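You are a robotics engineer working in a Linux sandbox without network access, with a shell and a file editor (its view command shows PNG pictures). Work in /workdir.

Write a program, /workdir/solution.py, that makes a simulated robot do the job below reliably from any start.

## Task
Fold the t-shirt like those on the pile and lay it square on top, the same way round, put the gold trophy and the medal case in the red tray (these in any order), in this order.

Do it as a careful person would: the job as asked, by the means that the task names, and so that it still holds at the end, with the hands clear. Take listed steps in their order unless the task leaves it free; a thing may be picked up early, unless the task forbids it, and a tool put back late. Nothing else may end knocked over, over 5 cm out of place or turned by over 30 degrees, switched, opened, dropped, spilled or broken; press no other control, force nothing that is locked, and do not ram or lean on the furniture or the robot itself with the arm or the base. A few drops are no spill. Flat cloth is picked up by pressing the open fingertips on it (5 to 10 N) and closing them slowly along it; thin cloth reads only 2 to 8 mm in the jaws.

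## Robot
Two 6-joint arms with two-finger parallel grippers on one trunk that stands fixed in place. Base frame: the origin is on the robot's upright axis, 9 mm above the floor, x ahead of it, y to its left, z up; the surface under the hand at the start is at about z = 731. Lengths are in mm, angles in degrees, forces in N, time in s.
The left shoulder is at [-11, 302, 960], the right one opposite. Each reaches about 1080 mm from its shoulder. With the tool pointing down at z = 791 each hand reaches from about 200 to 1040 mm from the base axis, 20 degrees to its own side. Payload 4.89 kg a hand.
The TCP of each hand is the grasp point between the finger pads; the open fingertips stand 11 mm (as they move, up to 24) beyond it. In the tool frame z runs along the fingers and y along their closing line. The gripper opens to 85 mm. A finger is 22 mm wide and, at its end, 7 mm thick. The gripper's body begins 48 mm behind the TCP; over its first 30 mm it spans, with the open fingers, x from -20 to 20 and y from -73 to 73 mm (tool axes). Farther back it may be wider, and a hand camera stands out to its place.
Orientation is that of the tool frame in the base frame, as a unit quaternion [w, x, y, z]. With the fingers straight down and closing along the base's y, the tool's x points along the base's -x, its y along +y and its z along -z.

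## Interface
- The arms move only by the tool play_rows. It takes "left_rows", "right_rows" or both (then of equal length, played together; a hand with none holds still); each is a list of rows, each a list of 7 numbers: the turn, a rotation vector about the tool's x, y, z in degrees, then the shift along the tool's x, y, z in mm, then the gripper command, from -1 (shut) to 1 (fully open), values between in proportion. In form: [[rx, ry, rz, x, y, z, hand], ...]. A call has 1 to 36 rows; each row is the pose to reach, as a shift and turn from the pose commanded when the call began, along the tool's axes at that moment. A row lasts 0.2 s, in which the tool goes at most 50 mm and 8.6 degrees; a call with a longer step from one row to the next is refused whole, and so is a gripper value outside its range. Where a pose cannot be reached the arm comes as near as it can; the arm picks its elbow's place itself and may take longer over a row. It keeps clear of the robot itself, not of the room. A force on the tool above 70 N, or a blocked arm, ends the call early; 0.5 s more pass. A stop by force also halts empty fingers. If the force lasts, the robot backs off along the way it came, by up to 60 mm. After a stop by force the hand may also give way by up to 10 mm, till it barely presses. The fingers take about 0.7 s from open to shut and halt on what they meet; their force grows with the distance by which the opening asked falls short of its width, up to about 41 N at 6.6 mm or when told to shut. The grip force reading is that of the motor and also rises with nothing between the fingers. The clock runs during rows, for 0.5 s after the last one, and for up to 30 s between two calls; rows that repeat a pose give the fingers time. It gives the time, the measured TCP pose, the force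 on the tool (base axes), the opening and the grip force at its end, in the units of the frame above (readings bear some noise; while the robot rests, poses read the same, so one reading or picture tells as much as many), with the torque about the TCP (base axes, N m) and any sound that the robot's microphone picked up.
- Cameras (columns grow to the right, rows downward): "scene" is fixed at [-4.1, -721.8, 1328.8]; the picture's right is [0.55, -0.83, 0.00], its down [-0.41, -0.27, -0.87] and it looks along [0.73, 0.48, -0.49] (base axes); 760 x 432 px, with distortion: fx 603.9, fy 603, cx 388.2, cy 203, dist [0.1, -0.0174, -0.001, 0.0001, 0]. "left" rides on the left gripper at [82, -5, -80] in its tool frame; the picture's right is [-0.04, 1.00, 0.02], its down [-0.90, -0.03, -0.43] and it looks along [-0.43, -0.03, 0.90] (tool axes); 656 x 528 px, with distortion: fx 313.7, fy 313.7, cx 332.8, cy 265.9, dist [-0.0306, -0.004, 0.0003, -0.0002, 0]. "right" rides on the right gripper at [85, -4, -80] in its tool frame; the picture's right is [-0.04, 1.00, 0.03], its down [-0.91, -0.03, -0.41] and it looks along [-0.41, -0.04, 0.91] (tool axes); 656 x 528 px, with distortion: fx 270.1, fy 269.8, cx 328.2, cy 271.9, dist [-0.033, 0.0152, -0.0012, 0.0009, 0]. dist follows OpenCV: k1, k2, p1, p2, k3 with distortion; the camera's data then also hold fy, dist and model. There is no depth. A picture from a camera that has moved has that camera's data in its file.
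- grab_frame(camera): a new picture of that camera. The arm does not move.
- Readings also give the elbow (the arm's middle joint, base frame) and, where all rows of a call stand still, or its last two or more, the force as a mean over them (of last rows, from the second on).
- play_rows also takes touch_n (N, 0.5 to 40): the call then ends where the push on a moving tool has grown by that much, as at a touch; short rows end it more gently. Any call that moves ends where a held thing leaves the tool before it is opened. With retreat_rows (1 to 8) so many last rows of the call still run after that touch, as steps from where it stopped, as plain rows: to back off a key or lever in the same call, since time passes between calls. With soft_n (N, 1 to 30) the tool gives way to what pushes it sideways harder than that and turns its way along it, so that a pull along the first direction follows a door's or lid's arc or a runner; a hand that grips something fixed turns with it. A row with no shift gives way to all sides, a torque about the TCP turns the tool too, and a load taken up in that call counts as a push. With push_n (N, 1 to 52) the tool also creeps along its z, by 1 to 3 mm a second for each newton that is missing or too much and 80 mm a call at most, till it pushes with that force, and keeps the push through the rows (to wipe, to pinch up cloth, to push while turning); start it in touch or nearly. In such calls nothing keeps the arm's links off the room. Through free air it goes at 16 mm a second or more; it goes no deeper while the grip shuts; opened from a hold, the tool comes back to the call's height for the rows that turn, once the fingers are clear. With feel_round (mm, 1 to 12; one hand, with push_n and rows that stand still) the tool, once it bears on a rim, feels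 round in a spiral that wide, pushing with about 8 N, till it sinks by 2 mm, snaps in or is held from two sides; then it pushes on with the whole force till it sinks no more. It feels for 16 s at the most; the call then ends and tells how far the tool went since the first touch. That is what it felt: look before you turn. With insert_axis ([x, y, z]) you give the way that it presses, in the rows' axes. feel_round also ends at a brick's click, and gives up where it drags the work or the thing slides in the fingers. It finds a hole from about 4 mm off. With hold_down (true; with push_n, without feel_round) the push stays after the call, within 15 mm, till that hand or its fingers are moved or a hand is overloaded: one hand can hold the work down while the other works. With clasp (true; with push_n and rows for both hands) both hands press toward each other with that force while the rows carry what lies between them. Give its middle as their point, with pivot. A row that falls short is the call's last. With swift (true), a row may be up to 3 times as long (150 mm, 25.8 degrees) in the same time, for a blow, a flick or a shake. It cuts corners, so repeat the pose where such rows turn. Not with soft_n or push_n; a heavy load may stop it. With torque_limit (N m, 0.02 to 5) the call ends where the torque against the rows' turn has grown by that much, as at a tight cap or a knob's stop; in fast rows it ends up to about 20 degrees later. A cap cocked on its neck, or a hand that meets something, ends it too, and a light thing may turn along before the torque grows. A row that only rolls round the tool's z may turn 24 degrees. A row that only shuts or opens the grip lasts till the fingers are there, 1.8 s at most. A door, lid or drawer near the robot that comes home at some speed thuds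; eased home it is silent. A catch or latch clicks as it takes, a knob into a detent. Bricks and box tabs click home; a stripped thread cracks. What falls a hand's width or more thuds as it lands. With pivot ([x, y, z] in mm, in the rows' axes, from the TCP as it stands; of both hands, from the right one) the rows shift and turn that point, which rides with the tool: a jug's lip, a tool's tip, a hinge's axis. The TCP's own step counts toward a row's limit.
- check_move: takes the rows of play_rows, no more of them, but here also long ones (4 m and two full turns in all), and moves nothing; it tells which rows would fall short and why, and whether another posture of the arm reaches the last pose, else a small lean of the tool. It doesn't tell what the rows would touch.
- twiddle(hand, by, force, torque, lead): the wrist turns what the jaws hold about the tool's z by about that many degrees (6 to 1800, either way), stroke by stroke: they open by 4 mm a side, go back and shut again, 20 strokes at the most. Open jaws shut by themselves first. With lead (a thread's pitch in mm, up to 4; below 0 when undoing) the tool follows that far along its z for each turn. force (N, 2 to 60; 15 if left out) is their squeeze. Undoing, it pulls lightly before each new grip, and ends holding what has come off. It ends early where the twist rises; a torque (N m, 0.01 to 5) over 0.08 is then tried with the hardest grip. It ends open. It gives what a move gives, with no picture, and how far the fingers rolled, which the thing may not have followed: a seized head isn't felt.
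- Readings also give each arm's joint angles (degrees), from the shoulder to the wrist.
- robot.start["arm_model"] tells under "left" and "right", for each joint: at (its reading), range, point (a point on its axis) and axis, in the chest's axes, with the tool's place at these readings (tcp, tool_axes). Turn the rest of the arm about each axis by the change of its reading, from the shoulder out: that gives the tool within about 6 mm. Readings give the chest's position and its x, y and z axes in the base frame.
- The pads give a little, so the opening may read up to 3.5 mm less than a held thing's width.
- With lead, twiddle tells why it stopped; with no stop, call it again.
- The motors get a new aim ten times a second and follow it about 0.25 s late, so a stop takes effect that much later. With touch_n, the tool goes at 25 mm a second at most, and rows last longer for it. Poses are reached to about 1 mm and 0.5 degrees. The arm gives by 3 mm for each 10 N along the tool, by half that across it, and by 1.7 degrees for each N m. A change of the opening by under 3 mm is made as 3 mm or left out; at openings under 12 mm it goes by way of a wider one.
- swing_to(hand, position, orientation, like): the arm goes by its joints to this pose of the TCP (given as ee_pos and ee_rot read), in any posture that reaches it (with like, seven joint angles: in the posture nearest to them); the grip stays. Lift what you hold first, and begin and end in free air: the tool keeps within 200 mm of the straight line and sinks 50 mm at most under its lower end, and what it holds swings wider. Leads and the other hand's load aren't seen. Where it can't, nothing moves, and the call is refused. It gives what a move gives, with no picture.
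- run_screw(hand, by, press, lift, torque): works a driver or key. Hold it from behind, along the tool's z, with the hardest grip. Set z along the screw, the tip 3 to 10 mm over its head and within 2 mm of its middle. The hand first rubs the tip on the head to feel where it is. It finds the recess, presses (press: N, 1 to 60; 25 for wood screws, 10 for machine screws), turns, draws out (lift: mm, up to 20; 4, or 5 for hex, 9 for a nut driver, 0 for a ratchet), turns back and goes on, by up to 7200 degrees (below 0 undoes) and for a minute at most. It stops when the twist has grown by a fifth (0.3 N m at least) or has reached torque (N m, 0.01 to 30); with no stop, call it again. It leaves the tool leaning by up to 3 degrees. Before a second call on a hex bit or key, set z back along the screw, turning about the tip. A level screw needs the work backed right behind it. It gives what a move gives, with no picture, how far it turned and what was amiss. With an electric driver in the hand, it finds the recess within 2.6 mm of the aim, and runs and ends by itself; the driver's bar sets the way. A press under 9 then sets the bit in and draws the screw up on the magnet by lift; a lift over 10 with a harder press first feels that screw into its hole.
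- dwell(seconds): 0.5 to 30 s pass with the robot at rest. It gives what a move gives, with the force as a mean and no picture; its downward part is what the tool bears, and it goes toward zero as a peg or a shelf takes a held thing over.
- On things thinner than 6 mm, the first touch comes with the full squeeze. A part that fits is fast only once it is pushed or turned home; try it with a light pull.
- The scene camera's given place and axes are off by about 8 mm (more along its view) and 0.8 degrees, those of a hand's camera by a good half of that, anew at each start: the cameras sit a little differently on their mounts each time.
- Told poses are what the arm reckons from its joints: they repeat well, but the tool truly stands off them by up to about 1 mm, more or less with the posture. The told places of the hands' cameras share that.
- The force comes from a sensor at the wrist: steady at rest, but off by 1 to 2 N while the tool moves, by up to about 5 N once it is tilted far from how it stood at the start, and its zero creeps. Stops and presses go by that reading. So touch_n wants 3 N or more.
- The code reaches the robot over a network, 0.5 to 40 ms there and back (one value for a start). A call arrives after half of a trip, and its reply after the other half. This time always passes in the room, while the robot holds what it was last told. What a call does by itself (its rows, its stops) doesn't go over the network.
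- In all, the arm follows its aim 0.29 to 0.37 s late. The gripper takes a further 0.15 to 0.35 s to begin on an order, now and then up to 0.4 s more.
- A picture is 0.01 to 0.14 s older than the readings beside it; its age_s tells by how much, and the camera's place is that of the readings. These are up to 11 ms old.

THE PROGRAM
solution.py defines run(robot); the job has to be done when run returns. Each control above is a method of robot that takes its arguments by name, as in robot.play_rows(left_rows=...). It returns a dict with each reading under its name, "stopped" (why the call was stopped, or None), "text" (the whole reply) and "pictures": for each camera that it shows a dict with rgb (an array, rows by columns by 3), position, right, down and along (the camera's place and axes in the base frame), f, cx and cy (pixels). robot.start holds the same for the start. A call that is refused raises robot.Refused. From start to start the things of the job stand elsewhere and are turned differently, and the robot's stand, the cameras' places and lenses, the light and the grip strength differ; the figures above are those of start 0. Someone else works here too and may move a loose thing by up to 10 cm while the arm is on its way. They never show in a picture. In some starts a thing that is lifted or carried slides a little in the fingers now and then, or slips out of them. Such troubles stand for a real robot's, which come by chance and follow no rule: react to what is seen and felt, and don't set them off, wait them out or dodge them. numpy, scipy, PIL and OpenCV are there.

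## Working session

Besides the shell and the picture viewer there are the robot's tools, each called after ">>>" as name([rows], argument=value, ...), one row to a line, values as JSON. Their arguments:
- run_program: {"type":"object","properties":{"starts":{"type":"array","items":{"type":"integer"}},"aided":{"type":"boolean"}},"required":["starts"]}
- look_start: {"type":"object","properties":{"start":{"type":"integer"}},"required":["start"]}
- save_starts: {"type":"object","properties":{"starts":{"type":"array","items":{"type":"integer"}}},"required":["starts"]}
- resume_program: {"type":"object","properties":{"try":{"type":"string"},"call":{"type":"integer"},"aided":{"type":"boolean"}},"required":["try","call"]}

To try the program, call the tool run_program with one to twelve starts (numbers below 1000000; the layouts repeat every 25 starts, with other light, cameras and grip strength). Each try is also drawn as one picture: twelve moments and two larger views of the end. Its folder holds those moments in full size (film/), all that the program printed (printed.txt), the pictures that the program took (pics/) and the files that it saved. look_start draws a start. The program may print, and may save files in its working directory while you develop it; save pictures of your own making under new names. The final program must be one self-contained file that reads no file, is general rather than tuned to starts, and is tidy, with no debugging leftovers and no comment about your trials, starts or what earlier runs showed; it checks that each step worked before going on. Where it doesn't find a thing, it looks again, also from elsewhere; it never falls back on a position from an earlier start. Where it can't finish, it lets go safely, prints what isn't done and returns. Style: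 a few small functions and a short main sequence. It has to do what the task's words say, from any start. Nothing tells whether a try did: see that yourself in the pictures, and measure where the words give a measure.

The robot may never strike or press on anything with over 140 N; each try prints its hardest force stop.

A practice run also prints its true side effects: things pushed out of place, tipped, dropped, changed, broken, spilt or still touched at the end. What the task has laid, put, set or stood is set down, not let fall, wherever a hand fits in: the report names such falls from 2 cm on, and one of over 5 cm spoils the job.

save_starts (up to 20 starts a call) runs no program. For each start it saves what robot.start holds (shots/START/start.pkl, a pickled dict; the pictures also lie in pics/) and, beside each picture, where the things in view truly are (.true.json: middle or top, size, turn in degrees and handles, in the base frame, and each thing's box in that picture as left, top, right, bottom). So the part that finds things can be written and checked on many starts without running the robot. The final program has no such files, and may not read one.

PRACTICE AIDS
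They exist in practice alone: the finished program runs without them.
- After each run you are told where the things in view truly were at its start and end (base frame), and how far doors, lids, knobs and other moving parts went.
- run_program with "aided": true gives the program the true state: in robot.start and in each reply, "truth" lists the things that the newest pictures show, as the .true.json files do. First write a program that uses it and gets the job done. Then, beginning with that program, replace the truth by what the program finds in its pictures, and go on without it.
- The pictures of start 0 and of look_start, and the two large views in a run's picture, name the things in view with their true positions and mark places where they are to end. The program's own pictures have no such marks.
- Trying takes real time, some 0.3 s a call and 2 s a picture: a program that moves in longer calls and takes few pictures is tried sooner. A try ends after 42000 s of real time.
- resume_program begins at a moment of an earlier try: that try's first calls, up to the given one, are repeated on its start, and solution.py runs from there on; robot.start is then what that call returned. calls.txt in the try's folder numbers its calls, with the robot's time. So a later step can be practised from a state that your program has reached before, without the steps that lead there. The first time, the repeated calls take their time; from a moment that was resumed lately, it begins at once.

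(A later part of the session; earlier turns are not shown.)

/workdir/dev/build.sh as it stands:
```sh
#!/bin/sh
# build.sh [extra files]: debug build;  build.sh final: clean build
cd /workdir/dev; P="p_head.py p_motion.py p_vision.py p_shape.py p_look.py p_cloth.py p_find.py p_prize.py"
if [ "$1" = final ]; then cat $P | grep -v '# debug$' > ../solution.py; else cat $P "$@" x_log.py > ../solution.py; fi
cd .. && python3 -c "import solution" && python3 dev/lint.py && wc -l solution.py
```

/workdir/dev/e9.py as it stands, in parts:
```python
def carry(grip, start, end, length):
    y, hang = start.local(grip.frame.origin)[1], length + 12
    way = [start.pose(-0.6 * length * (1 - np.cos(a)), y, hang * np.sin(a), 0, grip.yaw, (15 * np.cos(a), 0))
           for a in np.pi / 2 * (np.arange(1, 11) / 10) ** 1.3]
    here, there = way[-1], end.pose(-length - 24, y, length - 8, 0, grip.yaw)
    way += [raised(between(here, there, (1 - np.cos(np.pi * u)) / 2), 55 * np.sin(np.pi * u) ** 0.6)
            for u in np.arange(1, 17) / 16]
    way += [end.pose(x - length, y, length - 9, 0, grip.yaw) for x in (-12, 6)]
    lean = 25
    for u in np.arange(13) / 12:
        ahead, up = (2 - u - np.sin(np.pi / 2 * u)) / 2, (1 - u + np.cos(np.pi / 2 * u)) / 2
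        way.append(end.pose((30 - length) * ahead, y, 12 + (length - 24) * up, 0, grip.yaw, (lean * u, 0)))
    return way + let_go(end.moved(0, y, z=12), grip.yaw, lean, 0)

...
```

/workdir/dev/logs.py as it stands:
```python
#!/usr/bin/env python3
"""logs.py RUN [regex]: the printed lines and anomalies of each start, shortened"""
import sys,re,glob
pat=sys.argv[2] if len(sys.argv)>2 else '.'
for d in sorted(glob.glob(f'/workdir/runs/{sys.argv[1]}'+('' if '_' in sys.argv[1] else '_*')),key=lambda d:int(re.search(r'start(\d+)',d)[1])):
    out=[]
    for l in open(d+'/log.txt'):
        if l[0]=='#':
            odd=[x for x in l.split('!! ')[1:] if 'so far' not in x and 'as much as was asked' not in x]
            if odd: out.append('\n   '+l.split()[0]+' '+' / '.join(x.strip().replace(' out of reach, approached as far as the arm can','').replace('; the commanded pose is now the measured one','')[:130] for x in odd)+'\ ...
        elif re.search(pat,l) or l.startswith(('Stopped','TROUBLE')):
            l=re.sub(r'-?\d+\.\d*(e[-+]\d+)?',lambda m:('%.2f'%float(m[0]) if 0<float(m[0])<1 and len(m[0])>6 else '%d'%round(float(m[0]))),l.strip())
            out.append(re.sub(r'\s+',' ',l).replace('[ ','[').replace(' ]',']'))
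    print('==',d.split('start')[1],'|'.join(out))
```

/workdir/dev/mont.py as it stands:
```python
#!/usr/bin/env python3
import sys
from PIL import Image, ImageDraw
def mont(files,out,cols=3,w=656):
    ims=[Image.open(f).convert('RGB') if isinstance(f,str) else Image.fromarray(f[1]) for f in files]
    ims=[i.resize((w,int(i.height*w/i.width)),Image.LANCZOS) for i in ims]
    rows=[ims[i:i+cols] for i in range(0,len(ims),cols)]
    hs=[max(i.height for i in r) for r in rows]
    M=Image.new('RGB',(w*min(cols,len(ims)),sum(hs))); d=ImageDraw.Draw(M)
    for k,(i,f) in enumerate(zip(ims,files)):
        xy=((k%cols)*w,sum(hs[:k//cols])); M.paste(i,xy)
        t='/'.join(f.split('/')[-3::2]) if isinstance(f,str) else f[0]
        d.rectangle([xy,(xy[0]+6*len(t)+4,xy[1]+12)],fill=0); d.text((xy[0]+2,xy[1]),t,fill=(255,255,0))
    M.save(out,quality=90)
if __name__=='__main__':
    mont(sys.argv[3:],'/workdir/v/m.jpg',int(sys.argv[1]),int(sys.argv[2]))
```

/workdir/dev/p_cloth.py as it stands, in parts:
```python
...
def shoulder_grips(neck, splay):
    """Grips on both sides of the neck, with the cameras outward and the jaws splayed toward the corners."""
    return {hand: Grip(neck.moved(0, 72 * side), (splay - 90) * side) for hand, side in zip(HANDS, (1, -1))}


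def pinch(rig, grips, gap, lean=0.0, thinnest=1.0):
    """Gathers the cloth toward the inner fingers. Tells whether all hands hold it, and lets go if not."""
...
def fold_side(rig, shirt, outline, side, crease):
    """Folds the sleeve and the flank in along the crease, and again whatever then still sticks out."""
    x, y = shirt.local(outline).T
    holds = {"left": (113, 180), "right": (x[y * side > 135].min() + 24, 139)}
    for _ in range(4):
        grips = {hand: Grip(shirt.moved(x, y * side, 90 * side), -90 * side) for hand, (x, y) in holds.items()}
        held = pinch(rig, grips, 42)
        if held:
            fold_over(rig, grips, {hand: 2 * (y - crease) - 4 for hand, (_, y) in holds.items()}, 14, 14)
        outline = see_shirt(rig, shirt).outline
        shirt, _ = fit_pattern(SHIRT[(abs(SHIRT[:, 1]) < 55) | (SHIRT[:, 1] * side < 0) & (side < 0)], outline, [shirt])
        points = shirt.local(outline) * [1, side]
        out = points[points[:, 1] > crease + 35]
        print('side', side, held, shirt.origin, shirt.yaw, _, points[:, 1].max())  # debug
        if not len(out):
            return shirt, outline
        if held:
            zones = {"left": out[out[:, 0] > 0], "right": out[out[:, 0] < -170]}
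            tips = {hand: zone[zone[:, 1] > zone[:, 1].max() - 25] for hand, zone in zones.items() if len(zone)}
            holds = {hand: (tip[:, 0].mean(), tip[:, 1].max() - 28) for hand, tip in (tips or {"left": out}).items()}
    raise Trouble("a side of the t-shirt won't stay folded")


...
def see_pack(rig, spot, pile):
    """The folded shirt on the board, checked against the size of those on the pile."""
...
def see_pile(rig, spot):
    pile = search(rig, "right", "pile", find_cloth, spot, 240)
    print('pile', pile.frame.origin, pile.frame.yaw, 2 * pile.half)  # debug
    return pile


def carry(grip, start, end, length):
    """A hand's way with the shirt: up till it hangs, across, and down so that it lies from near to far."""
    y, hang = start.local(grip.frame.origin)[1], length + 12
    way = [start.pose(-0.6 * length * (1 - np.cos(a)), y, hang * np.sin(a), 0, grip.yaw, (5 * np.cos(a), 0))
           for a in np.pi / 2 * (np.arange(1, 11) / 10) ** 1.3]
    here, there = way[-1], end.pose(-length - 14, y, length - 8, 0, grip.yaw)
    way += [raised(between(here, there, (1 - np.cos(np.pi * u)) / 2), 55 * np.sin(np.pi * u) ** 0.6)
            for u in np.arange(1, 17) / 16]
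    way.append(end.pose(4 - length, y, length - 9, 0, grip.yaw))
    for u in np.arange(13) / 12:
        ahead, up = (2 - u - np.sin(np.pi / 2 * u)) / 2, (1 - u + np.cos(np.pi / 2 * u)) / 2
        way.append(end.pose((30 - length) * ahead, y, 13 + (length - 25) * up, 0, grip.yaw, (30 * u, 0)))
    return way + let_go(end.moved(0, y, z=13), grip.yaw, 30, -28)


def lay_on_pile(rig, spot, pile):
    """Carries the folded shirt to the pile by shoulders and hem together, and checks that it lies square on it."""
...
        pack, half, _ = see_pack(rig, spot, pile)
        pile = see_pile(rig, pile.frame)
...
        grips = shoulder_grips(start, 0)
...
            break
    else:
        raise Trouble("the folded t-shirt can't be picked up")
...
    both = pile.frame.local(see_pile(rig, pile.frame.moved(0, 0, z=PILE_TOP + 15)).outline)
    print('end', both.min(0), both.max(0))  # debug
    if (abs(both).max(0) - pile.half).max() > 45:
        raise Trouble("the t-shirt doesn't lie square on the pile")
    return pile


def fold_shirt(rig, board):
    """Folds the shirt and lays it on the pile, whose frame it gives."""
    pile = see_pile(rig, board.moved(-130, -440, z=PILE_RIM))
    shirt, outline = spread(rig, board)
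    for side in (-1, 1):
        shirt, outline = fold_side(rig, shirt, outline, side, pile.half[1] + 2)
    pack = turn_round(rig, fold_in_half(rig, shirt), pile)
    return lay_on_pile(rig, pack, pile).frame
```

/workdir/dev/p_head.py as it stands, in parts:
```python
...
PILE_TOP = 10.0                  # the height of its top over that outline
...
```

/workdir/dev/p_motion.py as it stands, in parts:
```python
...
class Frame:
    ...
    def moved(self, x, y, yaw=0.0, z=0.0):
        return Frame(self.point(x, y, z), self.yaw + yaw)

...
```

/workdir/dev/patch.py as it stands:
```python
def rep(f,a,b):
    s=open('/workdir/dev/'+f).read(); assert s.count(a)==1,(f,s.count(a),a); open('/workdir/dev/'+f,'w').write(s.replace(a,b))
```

```bash
cd /workdir; dev/logs.py 016 'trial|spread'; dev/stages.py 8 190 'pack' 016_start10 016_start23 016_start8
```

```text
== 5 spread [541 272 753] 19 0.98 [220 -45] 2|trial a [67, 64] [135, 128] [538]|trial d [45, 39] [96, 98] [538]|trial c [56, 81] [126, 118] [538]|trial e [81, 81] [149, 132] [517]|trial b [59, 73] [122, 120] [517]|trial d [53, 48] [102, 95] [517]|trial a [73, 73] [129, 137] [517]|trial b [67, 53] [136, 123] [517]
== 8 spread [633 226 746] 11 1.00 [220 -45] 2|trial d [72, 64] [87, 13] [631]|trial c [67, 72] [143, 38] [631]|trial e [84, 35] [153, 28] [618]|trial a [119, 35] [133, 29] [618]|trial b [104, 29] [117, 8] [612]|trial a [99, 41] [119, 17] [612]|trial b [93, 20] [134, 7] [607]|trial d [84, 49] [134, 103] [606]
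== 10 spread [537 71 737] -4 0.84 [220 -45] 3|trial a [75, 95] [131, 129] [537]|trial e [75, 109] [141, 123] [515]|trial b [48, 95] [46, 122] [515]|trial d [37, 75] [33, 107] [514]|trial c [0, 71] [63, 128] [514]|trial b [20, 44] [24, 111] [508]|trial d [31, 61] [73, 98] [508]|trial a [0, 54] [142, 102] [493]
== 12 spread [639 216 745] 3 1 [216 36] 3|trial b [64, 59] [109, 115] [638]|trial d [68, 79] [96, 98] [638]|trial e [84, 88] [124, 147] [625]|trial c [92, 99] [118, 138] [625]|trial a [88, 77] [123, 138] [625]|trial a [79, 77] [125, 135] [625]|trial b [35, 29] [142, 120] [624]|trial d [40, 35] [114, 109] [623]
== 21 spread [637 89 750] -7 0.87 [-224 -167] 75|spread [637 90 750] -7 0.99 [220 -45] 3|trial b [55, 60] [105, 110] [634]|trial d [48, 48] [90, 103] [634]|trial e [80, 85] [136, 148] [611]|trial c [88, 85] [115, 120] [611]|trial a [88, 95] [132, 123] [611]|trial a [85, 92] [130, 120] [611]|trial d [40, 60] [96, 94] [610]|trial b [45, 48] [113, 135] [607]
== 23 spread [648 147 755] 8 0.81 [-224 -167] 108|spread [647 148 755] 8 1 [220 -45] 3|trial b [61, 68] [112, 106] [644]|trial a [84, 72] [150, 143] [644]|trial e [80, 80] [154, 145] [621]|trial c [87, 80] [125, 142] [621]|trial d [42, 65] [104, 101] [620]|trial d [46, 46] [109, 94] [620]|trial a [65, 72] [147, 152] [620]|trial b [46, 53] [121, 113] [619]
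27
```

View /workdir/v/m.jpg

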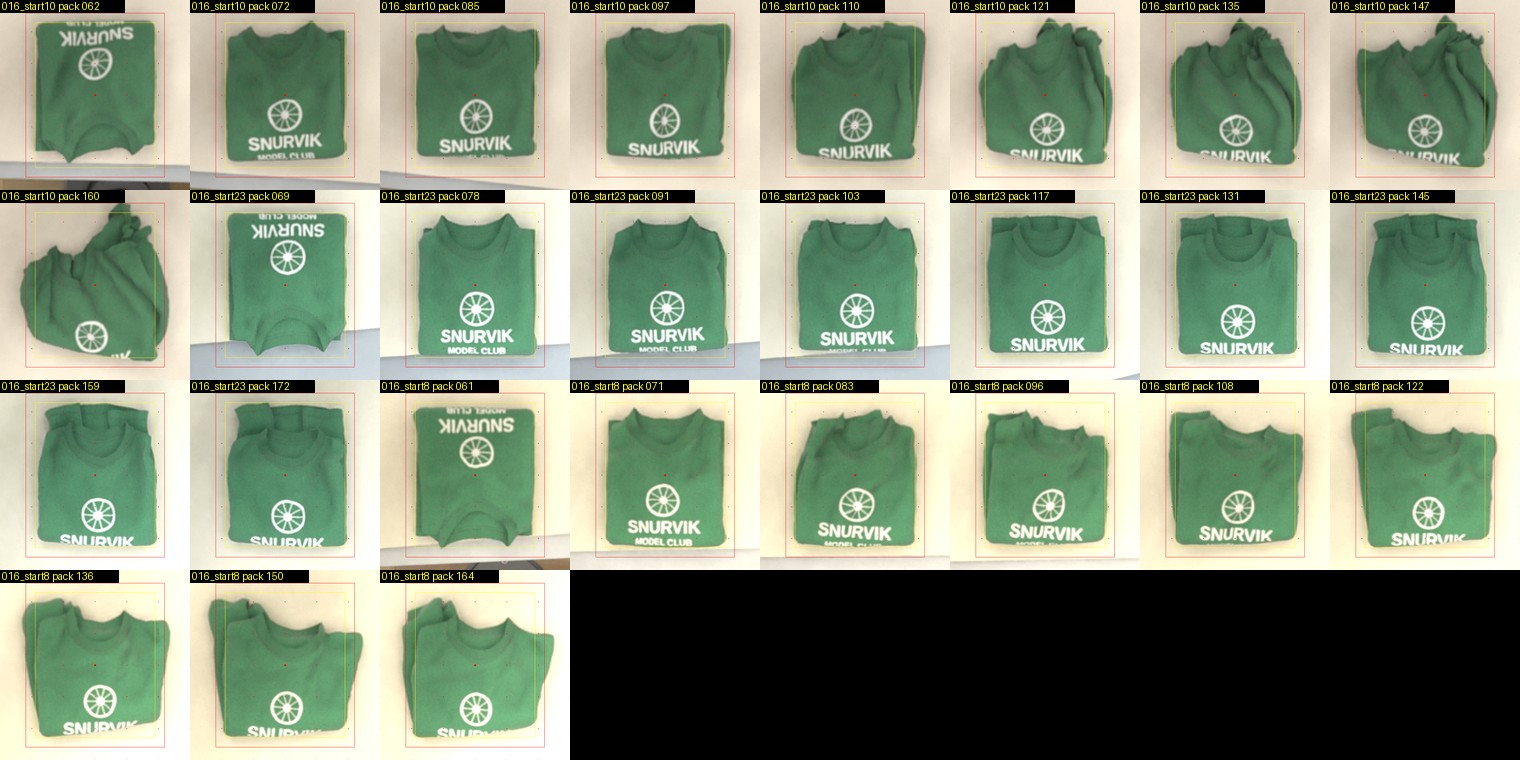

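```bash
cd /workdir/dev; python3 - <<'E'
from patch import rep
rep('p_cloth.py','''    for _ in range(4):
        pack, half, _ = see_pack(rig, spot, pile)
        pile = see_pile(rig, pile.frame)
        start, end = pack.moved(half[0] - 44, 0), pile.frame.moved(pile.half[0] - 31, 0, z=PILE_TOP)
        grips = shoulder_grips(start, 0)
        if pinch(rig, grips, 50, lean=15, thinnest=3.5):
''','''    for bite in (62, 68, 74, 80):
        pack, half, _ = see_pack(rig, spot, pile)
        pile = see_pile(rig, pile.frame)
        start, end = pack.moved(half[0] - bite, 0), pile.frame.moved(half[0] - bite + 14, 0, z=PILE_TOP)
        grips = shoulder_grips(start, 0)
        if pinch(rig, grips, bite + 2, lean=5, thinnest=4.6):
''')
rep('p_cloth.py','carry(grip, start, end, 2 * half[0] - 42)','carry(grip, start, end, 2 * half[0] - bite)')
rep('p_cloth.py','(15 * np.cos(a), 0))','(5 * np.cos(a), 0))')
rep('p_cloth.py','(25 * u, 0)))','(30 * u, 0)))')
rep('p_cloth.py','grip.yaw, 25, -12)','grip.yaw, 30, -28)')
rep('p_cloth.py','pile.half[1] + 4','pile.half[1] + 2')
E
./build.sh; grep -n "def lay_on_pile" -A18 p_cloth.py
```

```text
unused set()
long lines [775, 777, 778, 779]
783 solution.py
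190:def lay_on_pile(rig, spot, pile):
191-    """Carries the folded shirt to the pile by shoulders and hem together, and checks that it lies square on it."""
192-    for bite in (62, 68, 74, 80):
193-        pack, half, _ = see_pack(rig, spot, pile)
194-        pile = see_pile(rig, pile.frame)
195-        start, end = pack.moved(half[0] - bite, 0), pile.frame.moved(half[0] - bite + 14, 0, z=PILE_TOP)
196-        grips = shoulder_grips(start, 0)
197-        if pinch(rig, grips, bite + 2, lean=5, thinnest=4.6):
198-            break
199-    else:
200-        raise Trouble("the folded t-shirt can't be picked up")
201-    follow_through(rig, {hand: carry(grip, start, end, 2 * half[0] - bite) for hand, grip in grips.items()})
202-    both = pile.frame.local(see_pile(rig, pile.frame.moved(0, 0, z=PILE_TOP + 15)).outline)
203-    print('end', both.min(0), both.max(0))  # debug
204-    if (abs(both).max(0) - pile.half).max() > 45:
205-        raise Trouble("the t-shirt doesn't lie square on the pile")
206-    return pile
207-
208-
```

>>> run_program(starts=[29,33,35,36,40,44,47,48])

```text
start 29: the program ran to its end; ended at 238 s after 127 calls; force stops 0; side effects: none; picture: runs/017_start29/film.png
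truly, at the start (base frame, mm): green t-shirt middle [672.0, 29.0, 748.0], its own corners (two of the hem, then the upper outer ends) [[424.0, -100.0, 747.0], [467.0, 227.0, 747.0], [823.0, 262.0, 748.0], [748.0, -237.0, 748.0]], the middle of its top edge [873.0, 0.0, 747.0], 100% lying open; gold trophy middle [666.0, -317.0, 777.0], turned -107.0 degrees; prize tray top [654.0, -482.0, 749.0], turned 77.0 degrees; medal case middle [741.0, -326.0, 756.0], turned 26.0 degrees; red tray middle [654.0, -482.0, 757.0], turned 77.0 degrees; folded green t-shirt middle [446.0, -382.0, 776.0], turned -96.0 degrees; small prize board middle [672.0, -431.0, 742.0], turned -108.0 degrees; cream folding board middle [667.0, 31.0, 743.0], turned -98.0 degrees; folded green t-shirt middle [459.0, -377.0, 755.0], turned -98.0 degrees; white shirt board middle [451.0, -378.0, 742.0], turned -97.0 degrees; orange duster middle [794.0, -583.0, 763.0], its own corners [[813.0, -570.0, 746.0], [853.0, -659.0, 750.0], [851.0, -558.0, 784.0], [728.0, -455.0, 765.0]], 32% lying open; blue dish middle [820.0, -597.0, 754.0], turned -104.0 degrees
truly, at the end (base frame, mm): green t-shirt middle [439.0, -379.0, 800.0], its own corners (two of the hem, then the upper outer ends) [[542.0, -352.0, 796.0], [537.0, -422.0, 801.0], [445.0, -418.0, 797.0], [420.0, -350.0, 793.0]], the middle of its top edge [541.0, -391.0, 788.0], 26% lying open; gold trophy middle [649.0, -512.0, 781.0], turned 166.0 degrees; prize tray top [654.0, -482.0, 749.0], turned 77.0 degrees; medal case middle [662.0, -450.0, 760.0], turned -13.0 degrees; folded green t-shirt middle [446.0, -382.0, 776.0], turned -96.0 degrees; folded green t-shirt middle [459.0, -377.0, 755.0], turned -98.0 degrees; white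 shirt board middle [451.0, -378.0, 742.0], turned -97.0 degrees; red tray middle [654.0, -482.0, 757.0], turned 77.0 degrees; small prize board middle [672.0, -431.0, 742.0], turned -108.0 degrees; orange duster middle [794.0, -583.0, 763.0], its own corners [[813.0, -570.0, 746.0], [853.0, -659.0, 750.0], [851.0, -558.0, 784.0], [728.0, -455.0, 765.0]], 32% lying open

start 33: the program ran to its end; ended at 222 s after 113 calls; force stops 0; side effects: none; picture: runs/017_start33/film.png
truly, at the start (base frame, mm): green t-shirt middle [638.0, 226.0, 747.0], its own corners (two of the hem, then the upper outer ends) [[443.0, 18.0, 747.0], [378.0, 345.0, 747.0], [702.0, 496.0, 748.0], [799.0, 1.0, 748.0]], the middle of its top edge [837.0, 266.0, 747.0], 100% lying open; gold trophy middle [804.0, -98.0, 782.0], turned 142.0 degrees; prize tray top [837.0, -282.0, 749.0], turned 99.0 degrees; medal case middle [850.0, -83.0, 756.0], turned -160.0 degrees; folded green t-shirt middle [586.0, -218.0, 776.0], turned -83.0 degrees; red tray middle [837.0, -282.0, 756.0], turned 99.0 degrees; folded green t-shirt middle [595.0, -215.0, 755.0], turned -86.0 degrees; white shirt board middle [590.0, -212.0, 742.0], turned -85.0 degrees; small prize board middle [817.0, -205.0, 742.0], turned -81.0 degrees; cream folding board middle [632.0, 225.0, 742.0], turned -79.0 degrees; orange duster middle [990.0, -247.0, 763.0], its own corners [[1001.0, -228.0, 746.0], [1072.0, -295.0, 749.0], [1033.0, -203.0, 783.0], [881.0, -154.0, 764.0]], 32% lying open; blue dish middle [1018.0, -250.0, 754.0], turned -82.0 degrees
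truly, at the end (base frame, mm): green t-shirt middle [574.0, -217.0, 801.0], its own corners (two of the hem, then the upper outer ends) [[671.0, -183.0, 799.0], [674.0, -225.0, 792.0], [570.0, -274.0, 795.0], [533.0, -159.0, 796.0]], the middle of its top edge [679.0, -209.0, 788.0], 25% lying open; gold trophy middle [840.0, -313.0, 786.0], turned -173.0 degrees; prize tray top [837.0, -282.0, 749.0], turned 99.0 degrees; medal case middle [832.0, -251.0, 760.0], turned -171.0 degrees; folded green t-shirt middle [586.0, -218.0, 776.0], turned -83.0 degrees; folded green t-shirt middle [595.0, -215.0, 755.0], turned -86.0 degrees; white shirt board middle [590.0, -212.0, 742.0], turned -85.0 degrees; cream folding board middle [632.0, 225.0, 742.0], turned -79.0 degrees; red tray middle [837.0, -282.0, 756.0], turned 99.0 degrees

start 35: the program ran to its end; ended at 379 s after 192 calls; force stops 0; side effects: none; picture: runs/017_start35/film.png
truly, at the start (base frame, mm): green t-shirt middle [544.0, 70.0, 739.0], its own corners (two of the hem, then the upper outer ends) [[360.0, -74.0, 738.0], [323.0, 249.0, 738.0], [676.0, 313.0, 739.0], [634.0, -189.0, 739.0]], the middle of its top edge [744.0, 54.0, 738.0], 100% lying open; gold trophy middle [683.0, -282.0, 772.0], turned 121.0 degrees; prize tray top [615.0, -422.0, 741.0], turned 88.0 degrees; medal case middle [598.0, -240.0, 748.0], turned -17.0 degrees; cream folding board middle [537.0, 74.0, 734.0], turned -95.0 degrees; red tray middle [615.0, -422.0, 749.0], turned 88.0 degrees; small prize board middle [611.0, -373.0, 734.0], turned -96.0 degrees; folded green t-shirt middle [388.0, -341.0, 769.0], turned -97.0 degrees; orange duster middle [758.0, -471.0, 756.0],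 its own corners [[775.0, -458.0, 738.0], [822.0, -543.0, 741.0], [810.0, -447.0, 793.0], [682.0, -351.0, 760.0]], 31% lying open; folded green t-shirt middle [398.0, -341.0, 747.0], turned -100.0 degrees; white shirt board middle [394.0, -337.0, 734.0], turned -98.0 degrees; blue dish middle [786.0, -483.0, 746.0], turned -100.0 degrees
truly, at the end (base frame, mm): green t-shirt middle [377.0, -341.0, 794.0], its own corners (two of the hem, then the upper outer ends) [[467.0, -300.0, 804.0], [475.0, -396.0, 795.0], [378.0, -345.0, 784.0], [366.0, -316.0, 786.0]], the middle of its top edge [486.0, -342.0, 784.0], 27% lying open; gold trophy middle [615.0, -457.0, 776.0], turned 178.0 degrees; prize tray top [615.0, -422.0, 741.0], turned 88.0 degrees; medal case middle [608.0, -246.0, 748.0], turned -21.0 degrees; folded green t-shirt middle [388.0, -341.0, 769.0], turned -97.0 degrees; red tray middle [615.0, -422.0, 749.0], turned 88.0 degrees; small prize board middle [611.0, -373.0, 734.0], turned -96.0 degrees; folded green t-shirt middle [398.0, -341.0, 747.0], turned -100.0 degrees; white shirt board middle [394.0, -337.0, 734.0], turned -98.0 degrees; orange duster middle [758.0, -471.0, 756.0], its own corners [[775.0, -458.0, 738.0], [822.0, -543.0, 741.0], [810.0, -447.0, 793.0], [682.0, -351.0, 760.0]], 31% lying open; blue dish middle [786.0, -483.0, 746.0], turned -100.0 degrees; cream folding board middle [537.0, 74.0, 734.0], turned -95.0 degrees

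start 36: the program ran to its end; ended at 221 s after 111 calls; force stops 0; side effects: none; picture: runs/017_start36/film.png
truly, at the start (base frame, mm): green t-shirt middle [575.0, 269.0, 744.0], its own corners (two of the hem, then the upper outer ends) [[405.0, 40.0, 743.0], [304.0, 357.0, 744.0], [608.0, 544.0, 744.0], [761.0, 64.0, 744.0]], the middle of its top edge [768.0, 331.0, 743.0], 100% lying open; gold trophy middle [727.0, -119.0, 778.0], turned 150.0 degrees; prize tray top [741.0, -234.0, 745.0], turned 94.0 degrees; medal case middle [756.0, -44.0, 752.0], turned 178.0 degrees; red tray middle [741.0, -234.0, 752.0], turned 94.0 degrees; cream folding board middle [569.0, 267.0, 739.0], turned -72.0 degrees; small prize board middle [736.0, -161.0, 738.0], turned -86.0 degrees; folded green t-shirt middle [516.0, -212.0, 772.0], turned -75.0 degrees; orange duster middle [936.0, -195.0, 759.0], its own corners [[945.0, -174.0, 742.0], [1022.0, -237.0, 746.0], [975.0, -149.0, 784.0], [821.0, -104.0, 777.0]], 32% lying open; folded green t-shirt middle [525.0, -206.0, 751.0], turned -77.0 degrees; white shirt board middle [520.0, -206.0, 738.0], turned -76.0 degrees; blue dish middle [964.0, -195.0, 750.0], turned -76.0 degrees
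truly, at the end (base frame, mm): green t-shirt middle [502.0, -216.0, 797.0], its own corners (two of the hem, then the upper outer ends) [[596.0, -162.0, 797.0], [616.0, -225.0, 795.0], [500.0, -259.0, 792.0], [458.0, -210.0, 788.0]], the middle of its top edge [604.0, -195.0, 789.0], 25% lying open; gold trophy middle [743.0, -268.0, 782.0], turned -177.0 degrees; prize tray top [741.0, -234.0, 745.0], turned 94.0 degrees; medal case middle [738.0, -200.0, 756.0], turned -176.0 degrees; folded green t-shirt middle [516.0, -212.0, 772.0], turned -75.0 degrees; cream folding board middle [569.0, 267.0, 739.0], turned -72.0 degrees; folded green t-shirt middle [525.0, -206.0, 751.0], turned -77.0 degrees; white shirt board middle [520.0, -206.0, 738.0], turned -76.0 degrees; red tray middle [741.0, -234.0, 752.0], turned 94.0 degrees; small prize board middle [736.0, -161.0, 738.0], turned -86.0 degrees

start 40: the program ran to its end; ended at 236 s after 125 calls; force stops 0; side effects: none; picture: runs/017_start40/film.png
truly, at the start (base frame, mm): green t-shirt middle [551.0, 220.0, 745.0], its own corners (two of the hem, then the upper outer ends) [[325.0, 46.0, 743.0], [313.0, 379.0, 743.0], [657.0, 476.0, 746.0], [674.0, -28.0, 746.0]], the middle of its top edge [753.0, 227.0, 745.0], 100% lying open; gold trophy middle [751.0, -162.0, 775.0], turned 136.0 degrees; prize tray top [726.0, -302.0, 746.0], turned 93.0 degrees; medal case middle [684.0, -130.0, 752.0], turned 134.0 degrees; cream folding board middle [544.0, 220.0, 740.0], turned -88.0 degrees; folded green t-shirt middle [506.0, -278.0, 774.0], turned -82.0 degrees; red tray middle [726.0, -302.0, 753.0], turned 93.0 degrees; folded green t-shirt middle [516.0, -273.0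, 752.0], turned -85.0 degrees; white shirt board middle [511.0, -272.0, 740.0], turned -83.0 degrees; small prize board middle [725.0, -239.0, 739.0], turned -85.0 degrees; orange duster middle [899.0, -283.0, 759.0], its own corners [[913.0, -269.0, 743.0], [983.0, -348.0, 745.0], [954.0, -251.0, 790.0], [783.0, -196.0, 756.0]], 36% lying open
truly, at the end (base frame, mm): green t-shirt middle [495.0, -276.0, 797.0], its own corners (two of the hem, then the upper outer ends) [[592.0, -229.0, 800.0], [608.0, -300.0, 794.0], [502.0, -289.0, 789.0], [473.0, -244.0, 792.0]], the middle of its top edge [602.0, -269.0, 790.0], 27% lying open; gold trophy middle [729.0, -336.0, 779.0], turned -175.0 degrees; prize tray top [726.0, -302.0, 746.0], turned 93.0 degrees; medal case middle [726.0, -267.0, 756.0], turned 3.0 degrees; folded green t-shirt middle [506.0, -278.0, 774.0], turned -82.0 degrees; folded green t-shirt middle [516.0, -273.0, 752.0], turned -85.0 degrees; white shirt board middle [511.0, -272.0, 740.0], turned -83.0 degrees; cream folding board middle [544.0, 220.0, 740.0], turned -88.0 degrees; red tray middle [726.0, -302.0, 753.0], turned 93.0 degrees; small prize board middle [725.0, -239.0, 739.0], turned -85.0 degrees

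start 44: the program ran to its end; ended at 213 s after 104 calls; force stops 0; side effects: none; picture: runs/017_start44/film.png
truly, at the start (base frame, mm): green t-shirt middle [644.0, 47.0, 746.0], its own corners (two of the hem, then the upper outer ends) [[382.0, -66.0, 746.0], [453.0, 259.0, 746.0], [810.0, 269.0, 747.0], [702.0, -224.0, 747.0]], the middle of its top edge [842.0, 3.0, 746.0], 100% lying open; gold trophy middle [657.0, -321.0, 776.0], turned -114.0 degrees; prize tray top [631.0, -519.0, 748.0], turned -108.0 degrees; medal case middle [732.0, -390.0, 754.0], turned 84.0 degrees; cream folding board middle [638.0, 48.0, 741.0], turned -102.0 degrees; red tray middle [631.0, -519.0, 755.0], turned -108.0 degrees; small prize board middle [661.0, -454.0, 741.0], turned -111.0 degrees; folded green t-shirt middle [425.0, -370.0, 775.0], turned -102.0 degrees; folded green t-shirt middle [435.0, -370.0, 754.0], turned -105.0 degrees; white shirt board middle [431.0, -367.0, 741.0], turned -104.0 degrees; orange duster middle [799.0, -556.0, 761.0], its own corners [[815.0, -545.0, 745.0], [855.0, -646.0, 745.0], [853.0, -539.0, 799.0], [718.0, -433.0, 755.0]], 35% lying open; blue dish middle [825.0, -569.0, 752.0], turned -102.0 degrees
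truly, at the end (base frame, mm): green t-shirt middle [412.0, -368.0, 799.0], its own corners (two of the hem, then the upper outer ends) [[517.0, -361.0, 796.0], [507.0, -422.0, 798.0], [392.0, -433.0, 794.0], [407.0, -325.0, 793.0]], the middle of its top edge [518.0, -385.0, 793.0], 25% lying open; gold trophy middle [620.0, -550.0, 780.0], turned 162.0 degrees; prize tray top [631.0, -519.0, 748.0], turned -108.0 degrees; medal case middle [732.0, -390.0, 754.0], turned 84.0 degrees; folded green t-shirt middle [425.0, -370.0, 775.0], turned -102.0 degrees; folded green t-shirt middle [435.0, -370.0, 754.0], turned -105.0 degrees; white shirt board middle [431.0, -367.0, 741.0], turned -104.0 degrees; red tray middle [631.0, -519.0, 755.0], turned -108.0 degrees; small prize board middle [661.0, -454.0, 741.0], turned -111.0 degrees; orange duster middle [799.0, -556.0, 761.0], its own corners [[815.0, -545.0, 745.0], [855.0, -646.0, 745.0], [853.0, -539.0, 799.0], [718.0, -433.0, 755.0]], 35% lying open

start 47: the program ran to its end; ended at 246 s after 144 calls; force stops 0; side effects: none; picture: runs/017_start47/film.png
truly, at the start (base frame, mm): green t-shirt middle [636.0, 221.0, 749.0], its own corners (two of the hem, then the upper outer ends) [[417.0, 38.0, 749.0], [393.0, 370.0, 749.0], [733.0, 481.0, 750.0], [768.0, -23.0, 750.0]], the middle of its top edge [838.0, 235.0, 749.0], 100% lying open; gold trophy middle [761.0, -175.0, 781.0], turned 0.0 degrees; prize tray top [765.0, -293.0, 751.0], turned 92.0 degrees; medal case middle [715.0, -117.0, 757.0], turned 98.0 degrees; folded green t-shirt middle [527.0, -249.0, 779.0], turned -87.0 degrees; folded green t-shirt middle [537.0, -248.0, 758.0], turned -89.0 degrees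; white shirt board middle [532.0, -244.0, 744.0], turned -88.0 degrees; cream folding board middle [630.0, 220.0, 744.0], turned -86.0 degrees; red tray middle [765.0, -293.0, 758.0], turned 92.0 degrees; small prize board middle [751.0, -234.0, 744.0], turned -83.0 degrees
truly, at the end (base frame, mm): green t-shirt middle [517.0, -250.0, 803.0], its own corners (two of the hem, then the upper outer ends) [[627.0, -203.0, 800.0], [625.0, -271.0, 805.0], [509.0, -285.0, 798.0], [483.0, -238.0, 794.0]], the middle of its top edge [623.0, -246.0, 796.0], 26% lying open; gold trophy middle [767.0, -328.0, 784.0], turned 3.0 degrees; prize tray top [766.0, -293.0, 751.0], turned 92.0 degrees; medal case middle [735.0, -174.0, 757.0], turned 97.0 degrees; folded green t-shirt middle [528.0, -249.0, 779.0], turned -87.0 degrees; folded green t-shirt middle [537.0, -248.0, 758.0], turned -89.0 degrees; white shirt board middle [532.0, -244.0, 744.0], turned -88.0 degrees; cream folding board middle [630.0, 220.0, 744.0], turned -86.0 degrees; red tray middle [766.0, -293.0, 758.0], turned 92.0 degrees; small prize board middle [751.0, -234.0, 744.0], turned -83.0 degrees

start 48: the program ran to its end; ended at 404 s after 245 calls; force stops 0; side effects: none; picture: runs/017_start48/film.png
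truly, at the start (base frame, mm): green t-shirt middle [654.0, 151.0, 758.0], its own corners (two of the hem, then the upper outer ends) [[564.0, 120.0, 770.0], [399.0, 280.0, 756.0], [732.0, 412.0, 757.0], [796.0, -89.0, 757.0]], the middle of its top edge [852.0, 173.0, 756.0], 97% lying open; gold trophy middle [731.0, -239.0, 791.0], turned -139.0 degrees; prize tray top [761.0, -362.0, 758.0], turned 97.0 degrees; medal case middle [769.0, -170.0, 765.0], turned -9.0 degrees; folded green t-shirt middle [525.0, -329.0, 785.0], turned -90.0 degrees; folded green t-shirt middle [535.0, -329.0, 764.0], turned -93.0 degrees; red tray middle [761.0, -362.0, 765.0], turned 97.0 degrees; white shirt board middle [530.0, -325.0, 751.0], turned -91.0 degrees; small prize board middle [752.0, -289.0, 751.0], turned -83.0 degrees; cream folding board middle [645.0, 146.0, 751.0], turned -83.0 degrees; orange duster middle [910.0, -384.0, 773.0], its own corners [[925.0, -367.0, 755.0], [988.0, -441.0, 758.0], [958.0, -349.0, 810.0], [808.0, -281.0, 779.0]], 32% lying open; blue dish middle [940.0, -390.0, 763.0], turned -88.0 degrees
truly, at the end (base frame, mm): green t-shirt middle [518.0, -325.0, 809.0], its own corners (two of the hem, then the upper outer ends) [[621.0, -290.0, 809.0], [615.0, -363.0, 808.0], [506.0, -351.0, 801.0], [512.0, -272.0, 804.0]], the middle of its top edge [624.0, -331.0, 801.0], 26% lying open; gold trophy middle [766.0, -397.0, 794.0], turned -172.0 degrees; prize tray top [761.0, -362.0, 758.0], turned 97.0 degrees; medal case middle [769.0, -170.0, 765.0], turned -9.0 degrees; folded green t-shirt middle [525.0, -329.0, 785.0], turned -90.0 degrees; folded green t-shirt middle [535.0, -329.0, 764.0], turned -93.0 degrees; white shirt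 board middle [531.0, -325.0, 751.0], turned -91.0 degrees; red tray middle [761.0, -362.0, 765.0], turned 97.0 degrees; small prize board middle [752.0, -289.0, 751.0], turned -83.0 degrees; cream folding board middle [645.0, 146.0, 751.0], turned -83.0 degrees
```

```bash
cd /workdir; for s in 35 44 47 48; do dev/logs.py 017_start$s 'medal|glance'; done; dev/logs.py 017 'end' | grep -v '^ ' | cut -c1-50; for d in runs/017*; do echo $d $(grep 'push_n=6' $d/log.txt | grep -o ' o[0-9]\.[0-9]\| o1[0-9]\.[0-9]'); done; dev/stages.py 4 330 'end' 017
```

```text
== 35 glance [-2 0]|glance [0 1]|medal case [599 -240 737] 72 [51 40]|glance [-2 1]|glance [-1 28]|medal case [600 -241 737] 71 [51 40]|glance [-2 1]|glance [-1 26]|medal case [601 -241 737] 71 [52 41]|glance [-2 1]|glance [0 28]|medal case [603 -242 737] 71 [51 41]|glance [-2 1]|glance [-1 28]|medal case [605 -243 737] 71 [51 40]|glance [-2 1]|glance [0 29]|medal case [607 -244 737] 69 [51 40]|glance [-2 1]|glance [-1 28]|Stopped, as the medal case isn't seen in the tray. Not done: put the medal case in the tray.
== 44 glance [-4 -2]|glance [0 -1]|Stopped, as the medal case can't be found. Not done: put the medal case in the tray.
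== 47 glance [2 -1]|glance [1 0]|medal case [716 -116 748] 6 [54 45]|glance [10 -50]|medal case [736 -174 748] 6 [53 45]|glance [-1 0]|medal case [736 -174 748] 6 [53 44]|glance [-1 0]|medal case [735 -174 748] 7 [53 44]|glance [0 0]|medal case [736 -174 748] 7 [54 44]|glance [-1 1]|medal case [736 -174 748] 6 [53 45]|glance [-1 0]|Stopped, as the medal case isn't seen in the tray. Not done: put the medal case in the tray.
== 48 glance [1 0]|glance [-1 0]|medal case [770 -171 755] 81 [49 36]|
   #117 right hand: row 13 (row 13: joint 6 at its end (1 is at the shoulder); short by 6.0 mm and 6.0 degrees)
   |
   #118 right hand: row 2 (row 2: joint 6 at its end (1 is at the shoulder); short by 8.0 mm and 7.0 degrees)
   |
   #119 right hand: row 2 (row 2: joint 6 at its end (1 is at the shoulder); short by 8.0 mm and 7.0 degrees)
   |medal case [769 -172 755] 82 [49 36]|
   #142 right hand: row 13 (row 13: joint 6 at its end (1 is at the shoulder); short by 6.0 mm and 6.0 degrees)
   |
   #143 right hand: row 2 (row 2: joint 6 at its end (1 is at the shoulder); short by 8.0 mm and 8.0 degrees)
   |
   #144 right hand: row 2 (row 2: joint 6 at its end (1 is at the shoulder); short by 7.0 mm and 8.0 degrees)
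   |medal case [770 -171 755] 81 [49 35]|
   #167 right hand: row 13 (row 13: joint 6 at its end (1 is at the shoulder); short by 6.0 mm and 6.0 degrees)
   |
   #168 right hand: row 2 (row 2: joint 6 at its end (1 is at the shoulder); short by 8.0 mm and 7.0 degrees)
   |
   #169 right hand: row 2 (row 2: joint 6 at its end (1 is at the shoulder); short by 8.0 mm and 7.0 degrees)
   |medal case [770 -172 755] 81 [49 36]|
   #192 right hand: row 13 (row 13: joint 6 at its end (1 is at the shoulder); short by 6.0 mm and 6.0 degrees)
   |
   #193 right hand: row 2 (row 2: joint 6 at its end (1 is at the shoulder); short by 8.0 mm and 8.0 degrees)
   |
   #194 right hand: row 2 (row 2: joint 6 at its end (1 is at the shoulder); short by 7.0 mm and 8.0 degrees)
   |medal case [770 -171 755] 82 [49 35]|
   #217 right hand: row 13 (row 13: joint 6 at its end (1 is at the shoulder); short by 7.0 mm and 7.0 degrees)
   |
   #218 right hand: row 2 (row 2: joint 6 at its end (1 is at the shoulder); short by 8.0 mm and 8.0 degrees)
   |
   #219 right hand: row 2 (row 2: joint 6 at its end (1 is at the shoulder); short by 8.0 mm and 8.0 degrees)
   |medal case [770 -172 755] 81 [49 36]|
   #242 right hand: row 13 (row 13: joint 6 at its end (1 is at the shoulder); short by 6.0 mm and 6.0 degrees)
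   |
   #243 right hand: row 2 (row 2: joint 6 at its end (1 is at the shoulder); short by 8.0 mm and 8.0 degrees)
   |
   #244 right hand: row 2 (row 2: joint 6 at its end (1 is at the shoulder); short by 8.0 mm and 7.0 degrees)
   |Stopped, as the medal case isn't seen in the tray. Not done: put the medal case in the tray.
== 29 end [-106 -98] [113 100]
== 33 end [-111 -91] [109 90]
== 35 end [-111 -105] [120 99]|Stopped, as the med
== 36 end [-111 -96] [110 95]
== 40 end [-110 -100] [113 102]
== 44 end [-112 -96] [117 94]|Stopped, as the meda
== 47 end [-110 -99] [115 92]|Stopped, as the meda
== 48 end [-108 -91] [112 96]|
runs/017_start29 o3.2 o2.4 o4.4 o3.6 o4.0 o2.8 o9.6 o9.2
runs/017_start33 o4.1 o3.6 o3.2 o4.3 o3.2 o2.8 o6.4 o6.4
runs/017_start35 o3.9 o2.5 o3.1 o2.0 o3.6 o2.5 o3.9 o7.6 o6.7 o8.4
runs/017_start36 o3.2 o3.5 o3.8 o3.2 o3.5 o3.2 o7.7 o10.2
runs/017_start40 o4.0 o3.6 o4.0 o2.0 o3.6 o2.3 o9.2 o9.2
runs/017_start44 o4.0 o3.1 o3.1 o2.7 o8.0 o3.1 o6.1 o9.2
runs/017_start47 o3.1 o3.7 o2.7 o2.7 o3.1 o2.4 o7.1 o10.9
runs/017_start48 o3.6 o2.4 o2.9 o2.9 o3.1 o2.9 o7.2 o7.9
8
```

View /workdir/v/m.jpg

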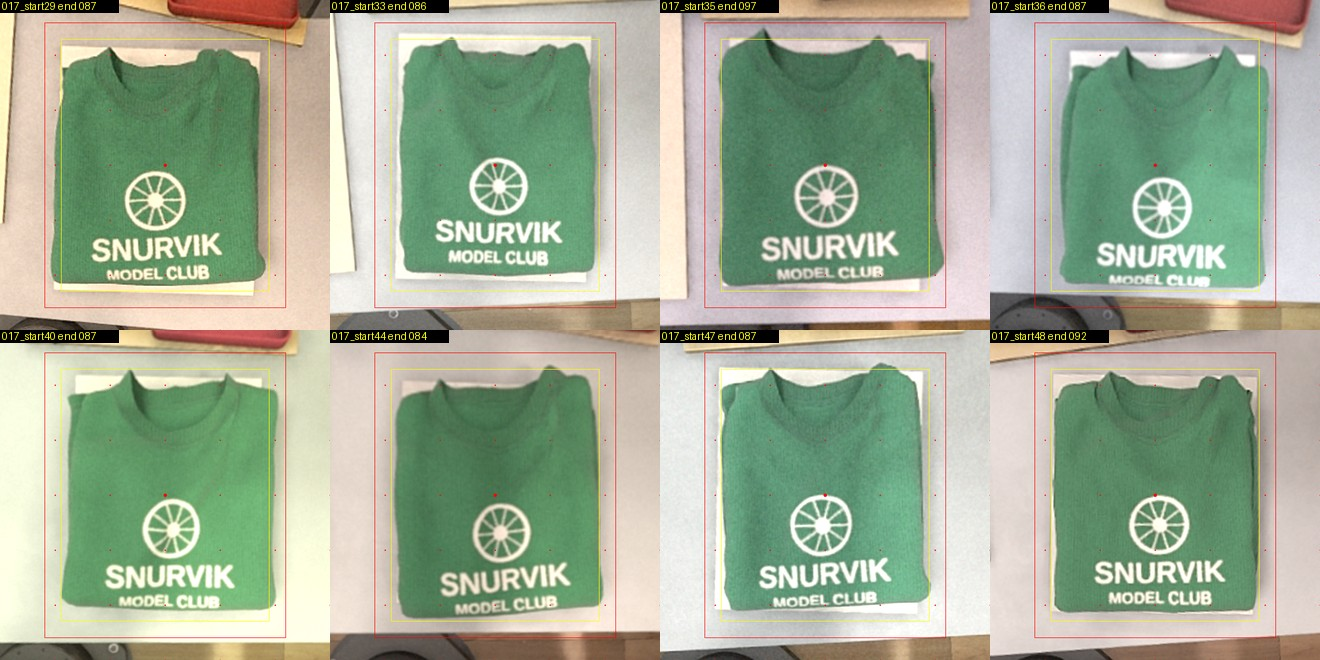

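```bash
cd /workdir; awk '/^medal/{n++} n==2' runs/017_start47/log.txt | head -8 | cut -c1-150; dev/mont.py 4 400 $(ls runs/017_start44/pics/*right.png | tail -8 | sed -n '1p;2p;4p;6p') $(ls runs/017_start48/pics/*right.png | tail -9 | sed -n '1p;3p;9p') $(ls runs/017_start47/pics/*right.png | tail -1); cat dev/t_prize.py; cat dev/truth.py
```

```text
medal case [ 736.  -173.6  747.6] 6.24762487411499 [53.3 45. ]
#100 t=193.2/1420 r[ 735.8 -174.2  820.9] F0.3 o77.2
#101 grab_frame right
glance [-0.7 -0.1]
#102 t=195.9/1423 touch_n=4 r[ 736.6 -173.   781.7] F0.6 o77.2 !! stopped in row 10 (right hand): the force on the tool changed by as much as was aske
#103 t=197.5/1424 r[ 735.4 -173.9  821.3] F-0.1 o77.2
#104 t=199.6/1426 l[ 520.  400. 1029.] F0.4 o84.7 r[ 795.1 -291.1  971.5] F-0.5 o83.3
#105 grab_frame right
import sys; from vis import *; from truth import truth
TROPHY=68
exec(''.join(open(f'/workdir/dev/p_{n}.py').read() for n in ('head','motion','vision','shape','look','find')))
name,fn,H={'t':('gold trophy',find_trophy,68),'c':('medal case',find_case,20),'r':('red tray',find_tray,20)}[sys.argv[1]]
for s in (1,2,3,6,9,13,17,18,20,21,23):
    T=truth(s); g=lambda n:[t for t in T if t['name']==n][0]; z=g('cream folding board')['foot_top_z'][1]; t=g(name)
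    line=f'{s:2d}'
    for f in sorted(glob.glob(f'/workdir/runs/005_start{s}/pics/*_right.png'))[1:6]:
        p=load(f); o=fn(p,Frame([*g('small prize board')['centre'][:2],z],0))
        d=np.array(t['centre'])-p['position']; ob=np.degrees(np.arctan2(np.hypot(*d[:2]),p['position'][2]-z-H))
        if o is None: line+=f' |{ob:3.0f}° none'+' '*18; continue
        e=o.frame.origin[:2]-t['centre'][:2]; a=(o.frame.yaw-t['yaw']-(90 if sys.argv[1]=='c' else 0)+90)%180-90
        ds=2*o.size-sorted(t['size'][:2])[::-1]
        line+=f' |{ob:3.0f}° {e[0]:3.0f},{e[1]:3.0f} a{a:3.0f} '+(f'{ds[0]:2.0f} {o.pic:.2f} {o.outline:.1f}' if sys.argv[1]=='t' and o.pic else f's{ds[0]:3.0f},{ds[1]:3.0f} ')
    print(line)
import json,pickle,numpy as np
def truth(s):
    T={}
    for c in ('scene','left','right'):
        for t in json.load(open(f'/workdir/shots/{s}/pics/000_{c}.true.json'))['things']:
            k=(t['name'],tuple(t.get('centre',t.get('top',[]))))
            t=dict(t); t.pop('box',None)
            T[k]=t
    return list(T.values())
def start(s): return pickle.load(open(f'/workdir/shots/{s}/start.pkl','rb'))
```

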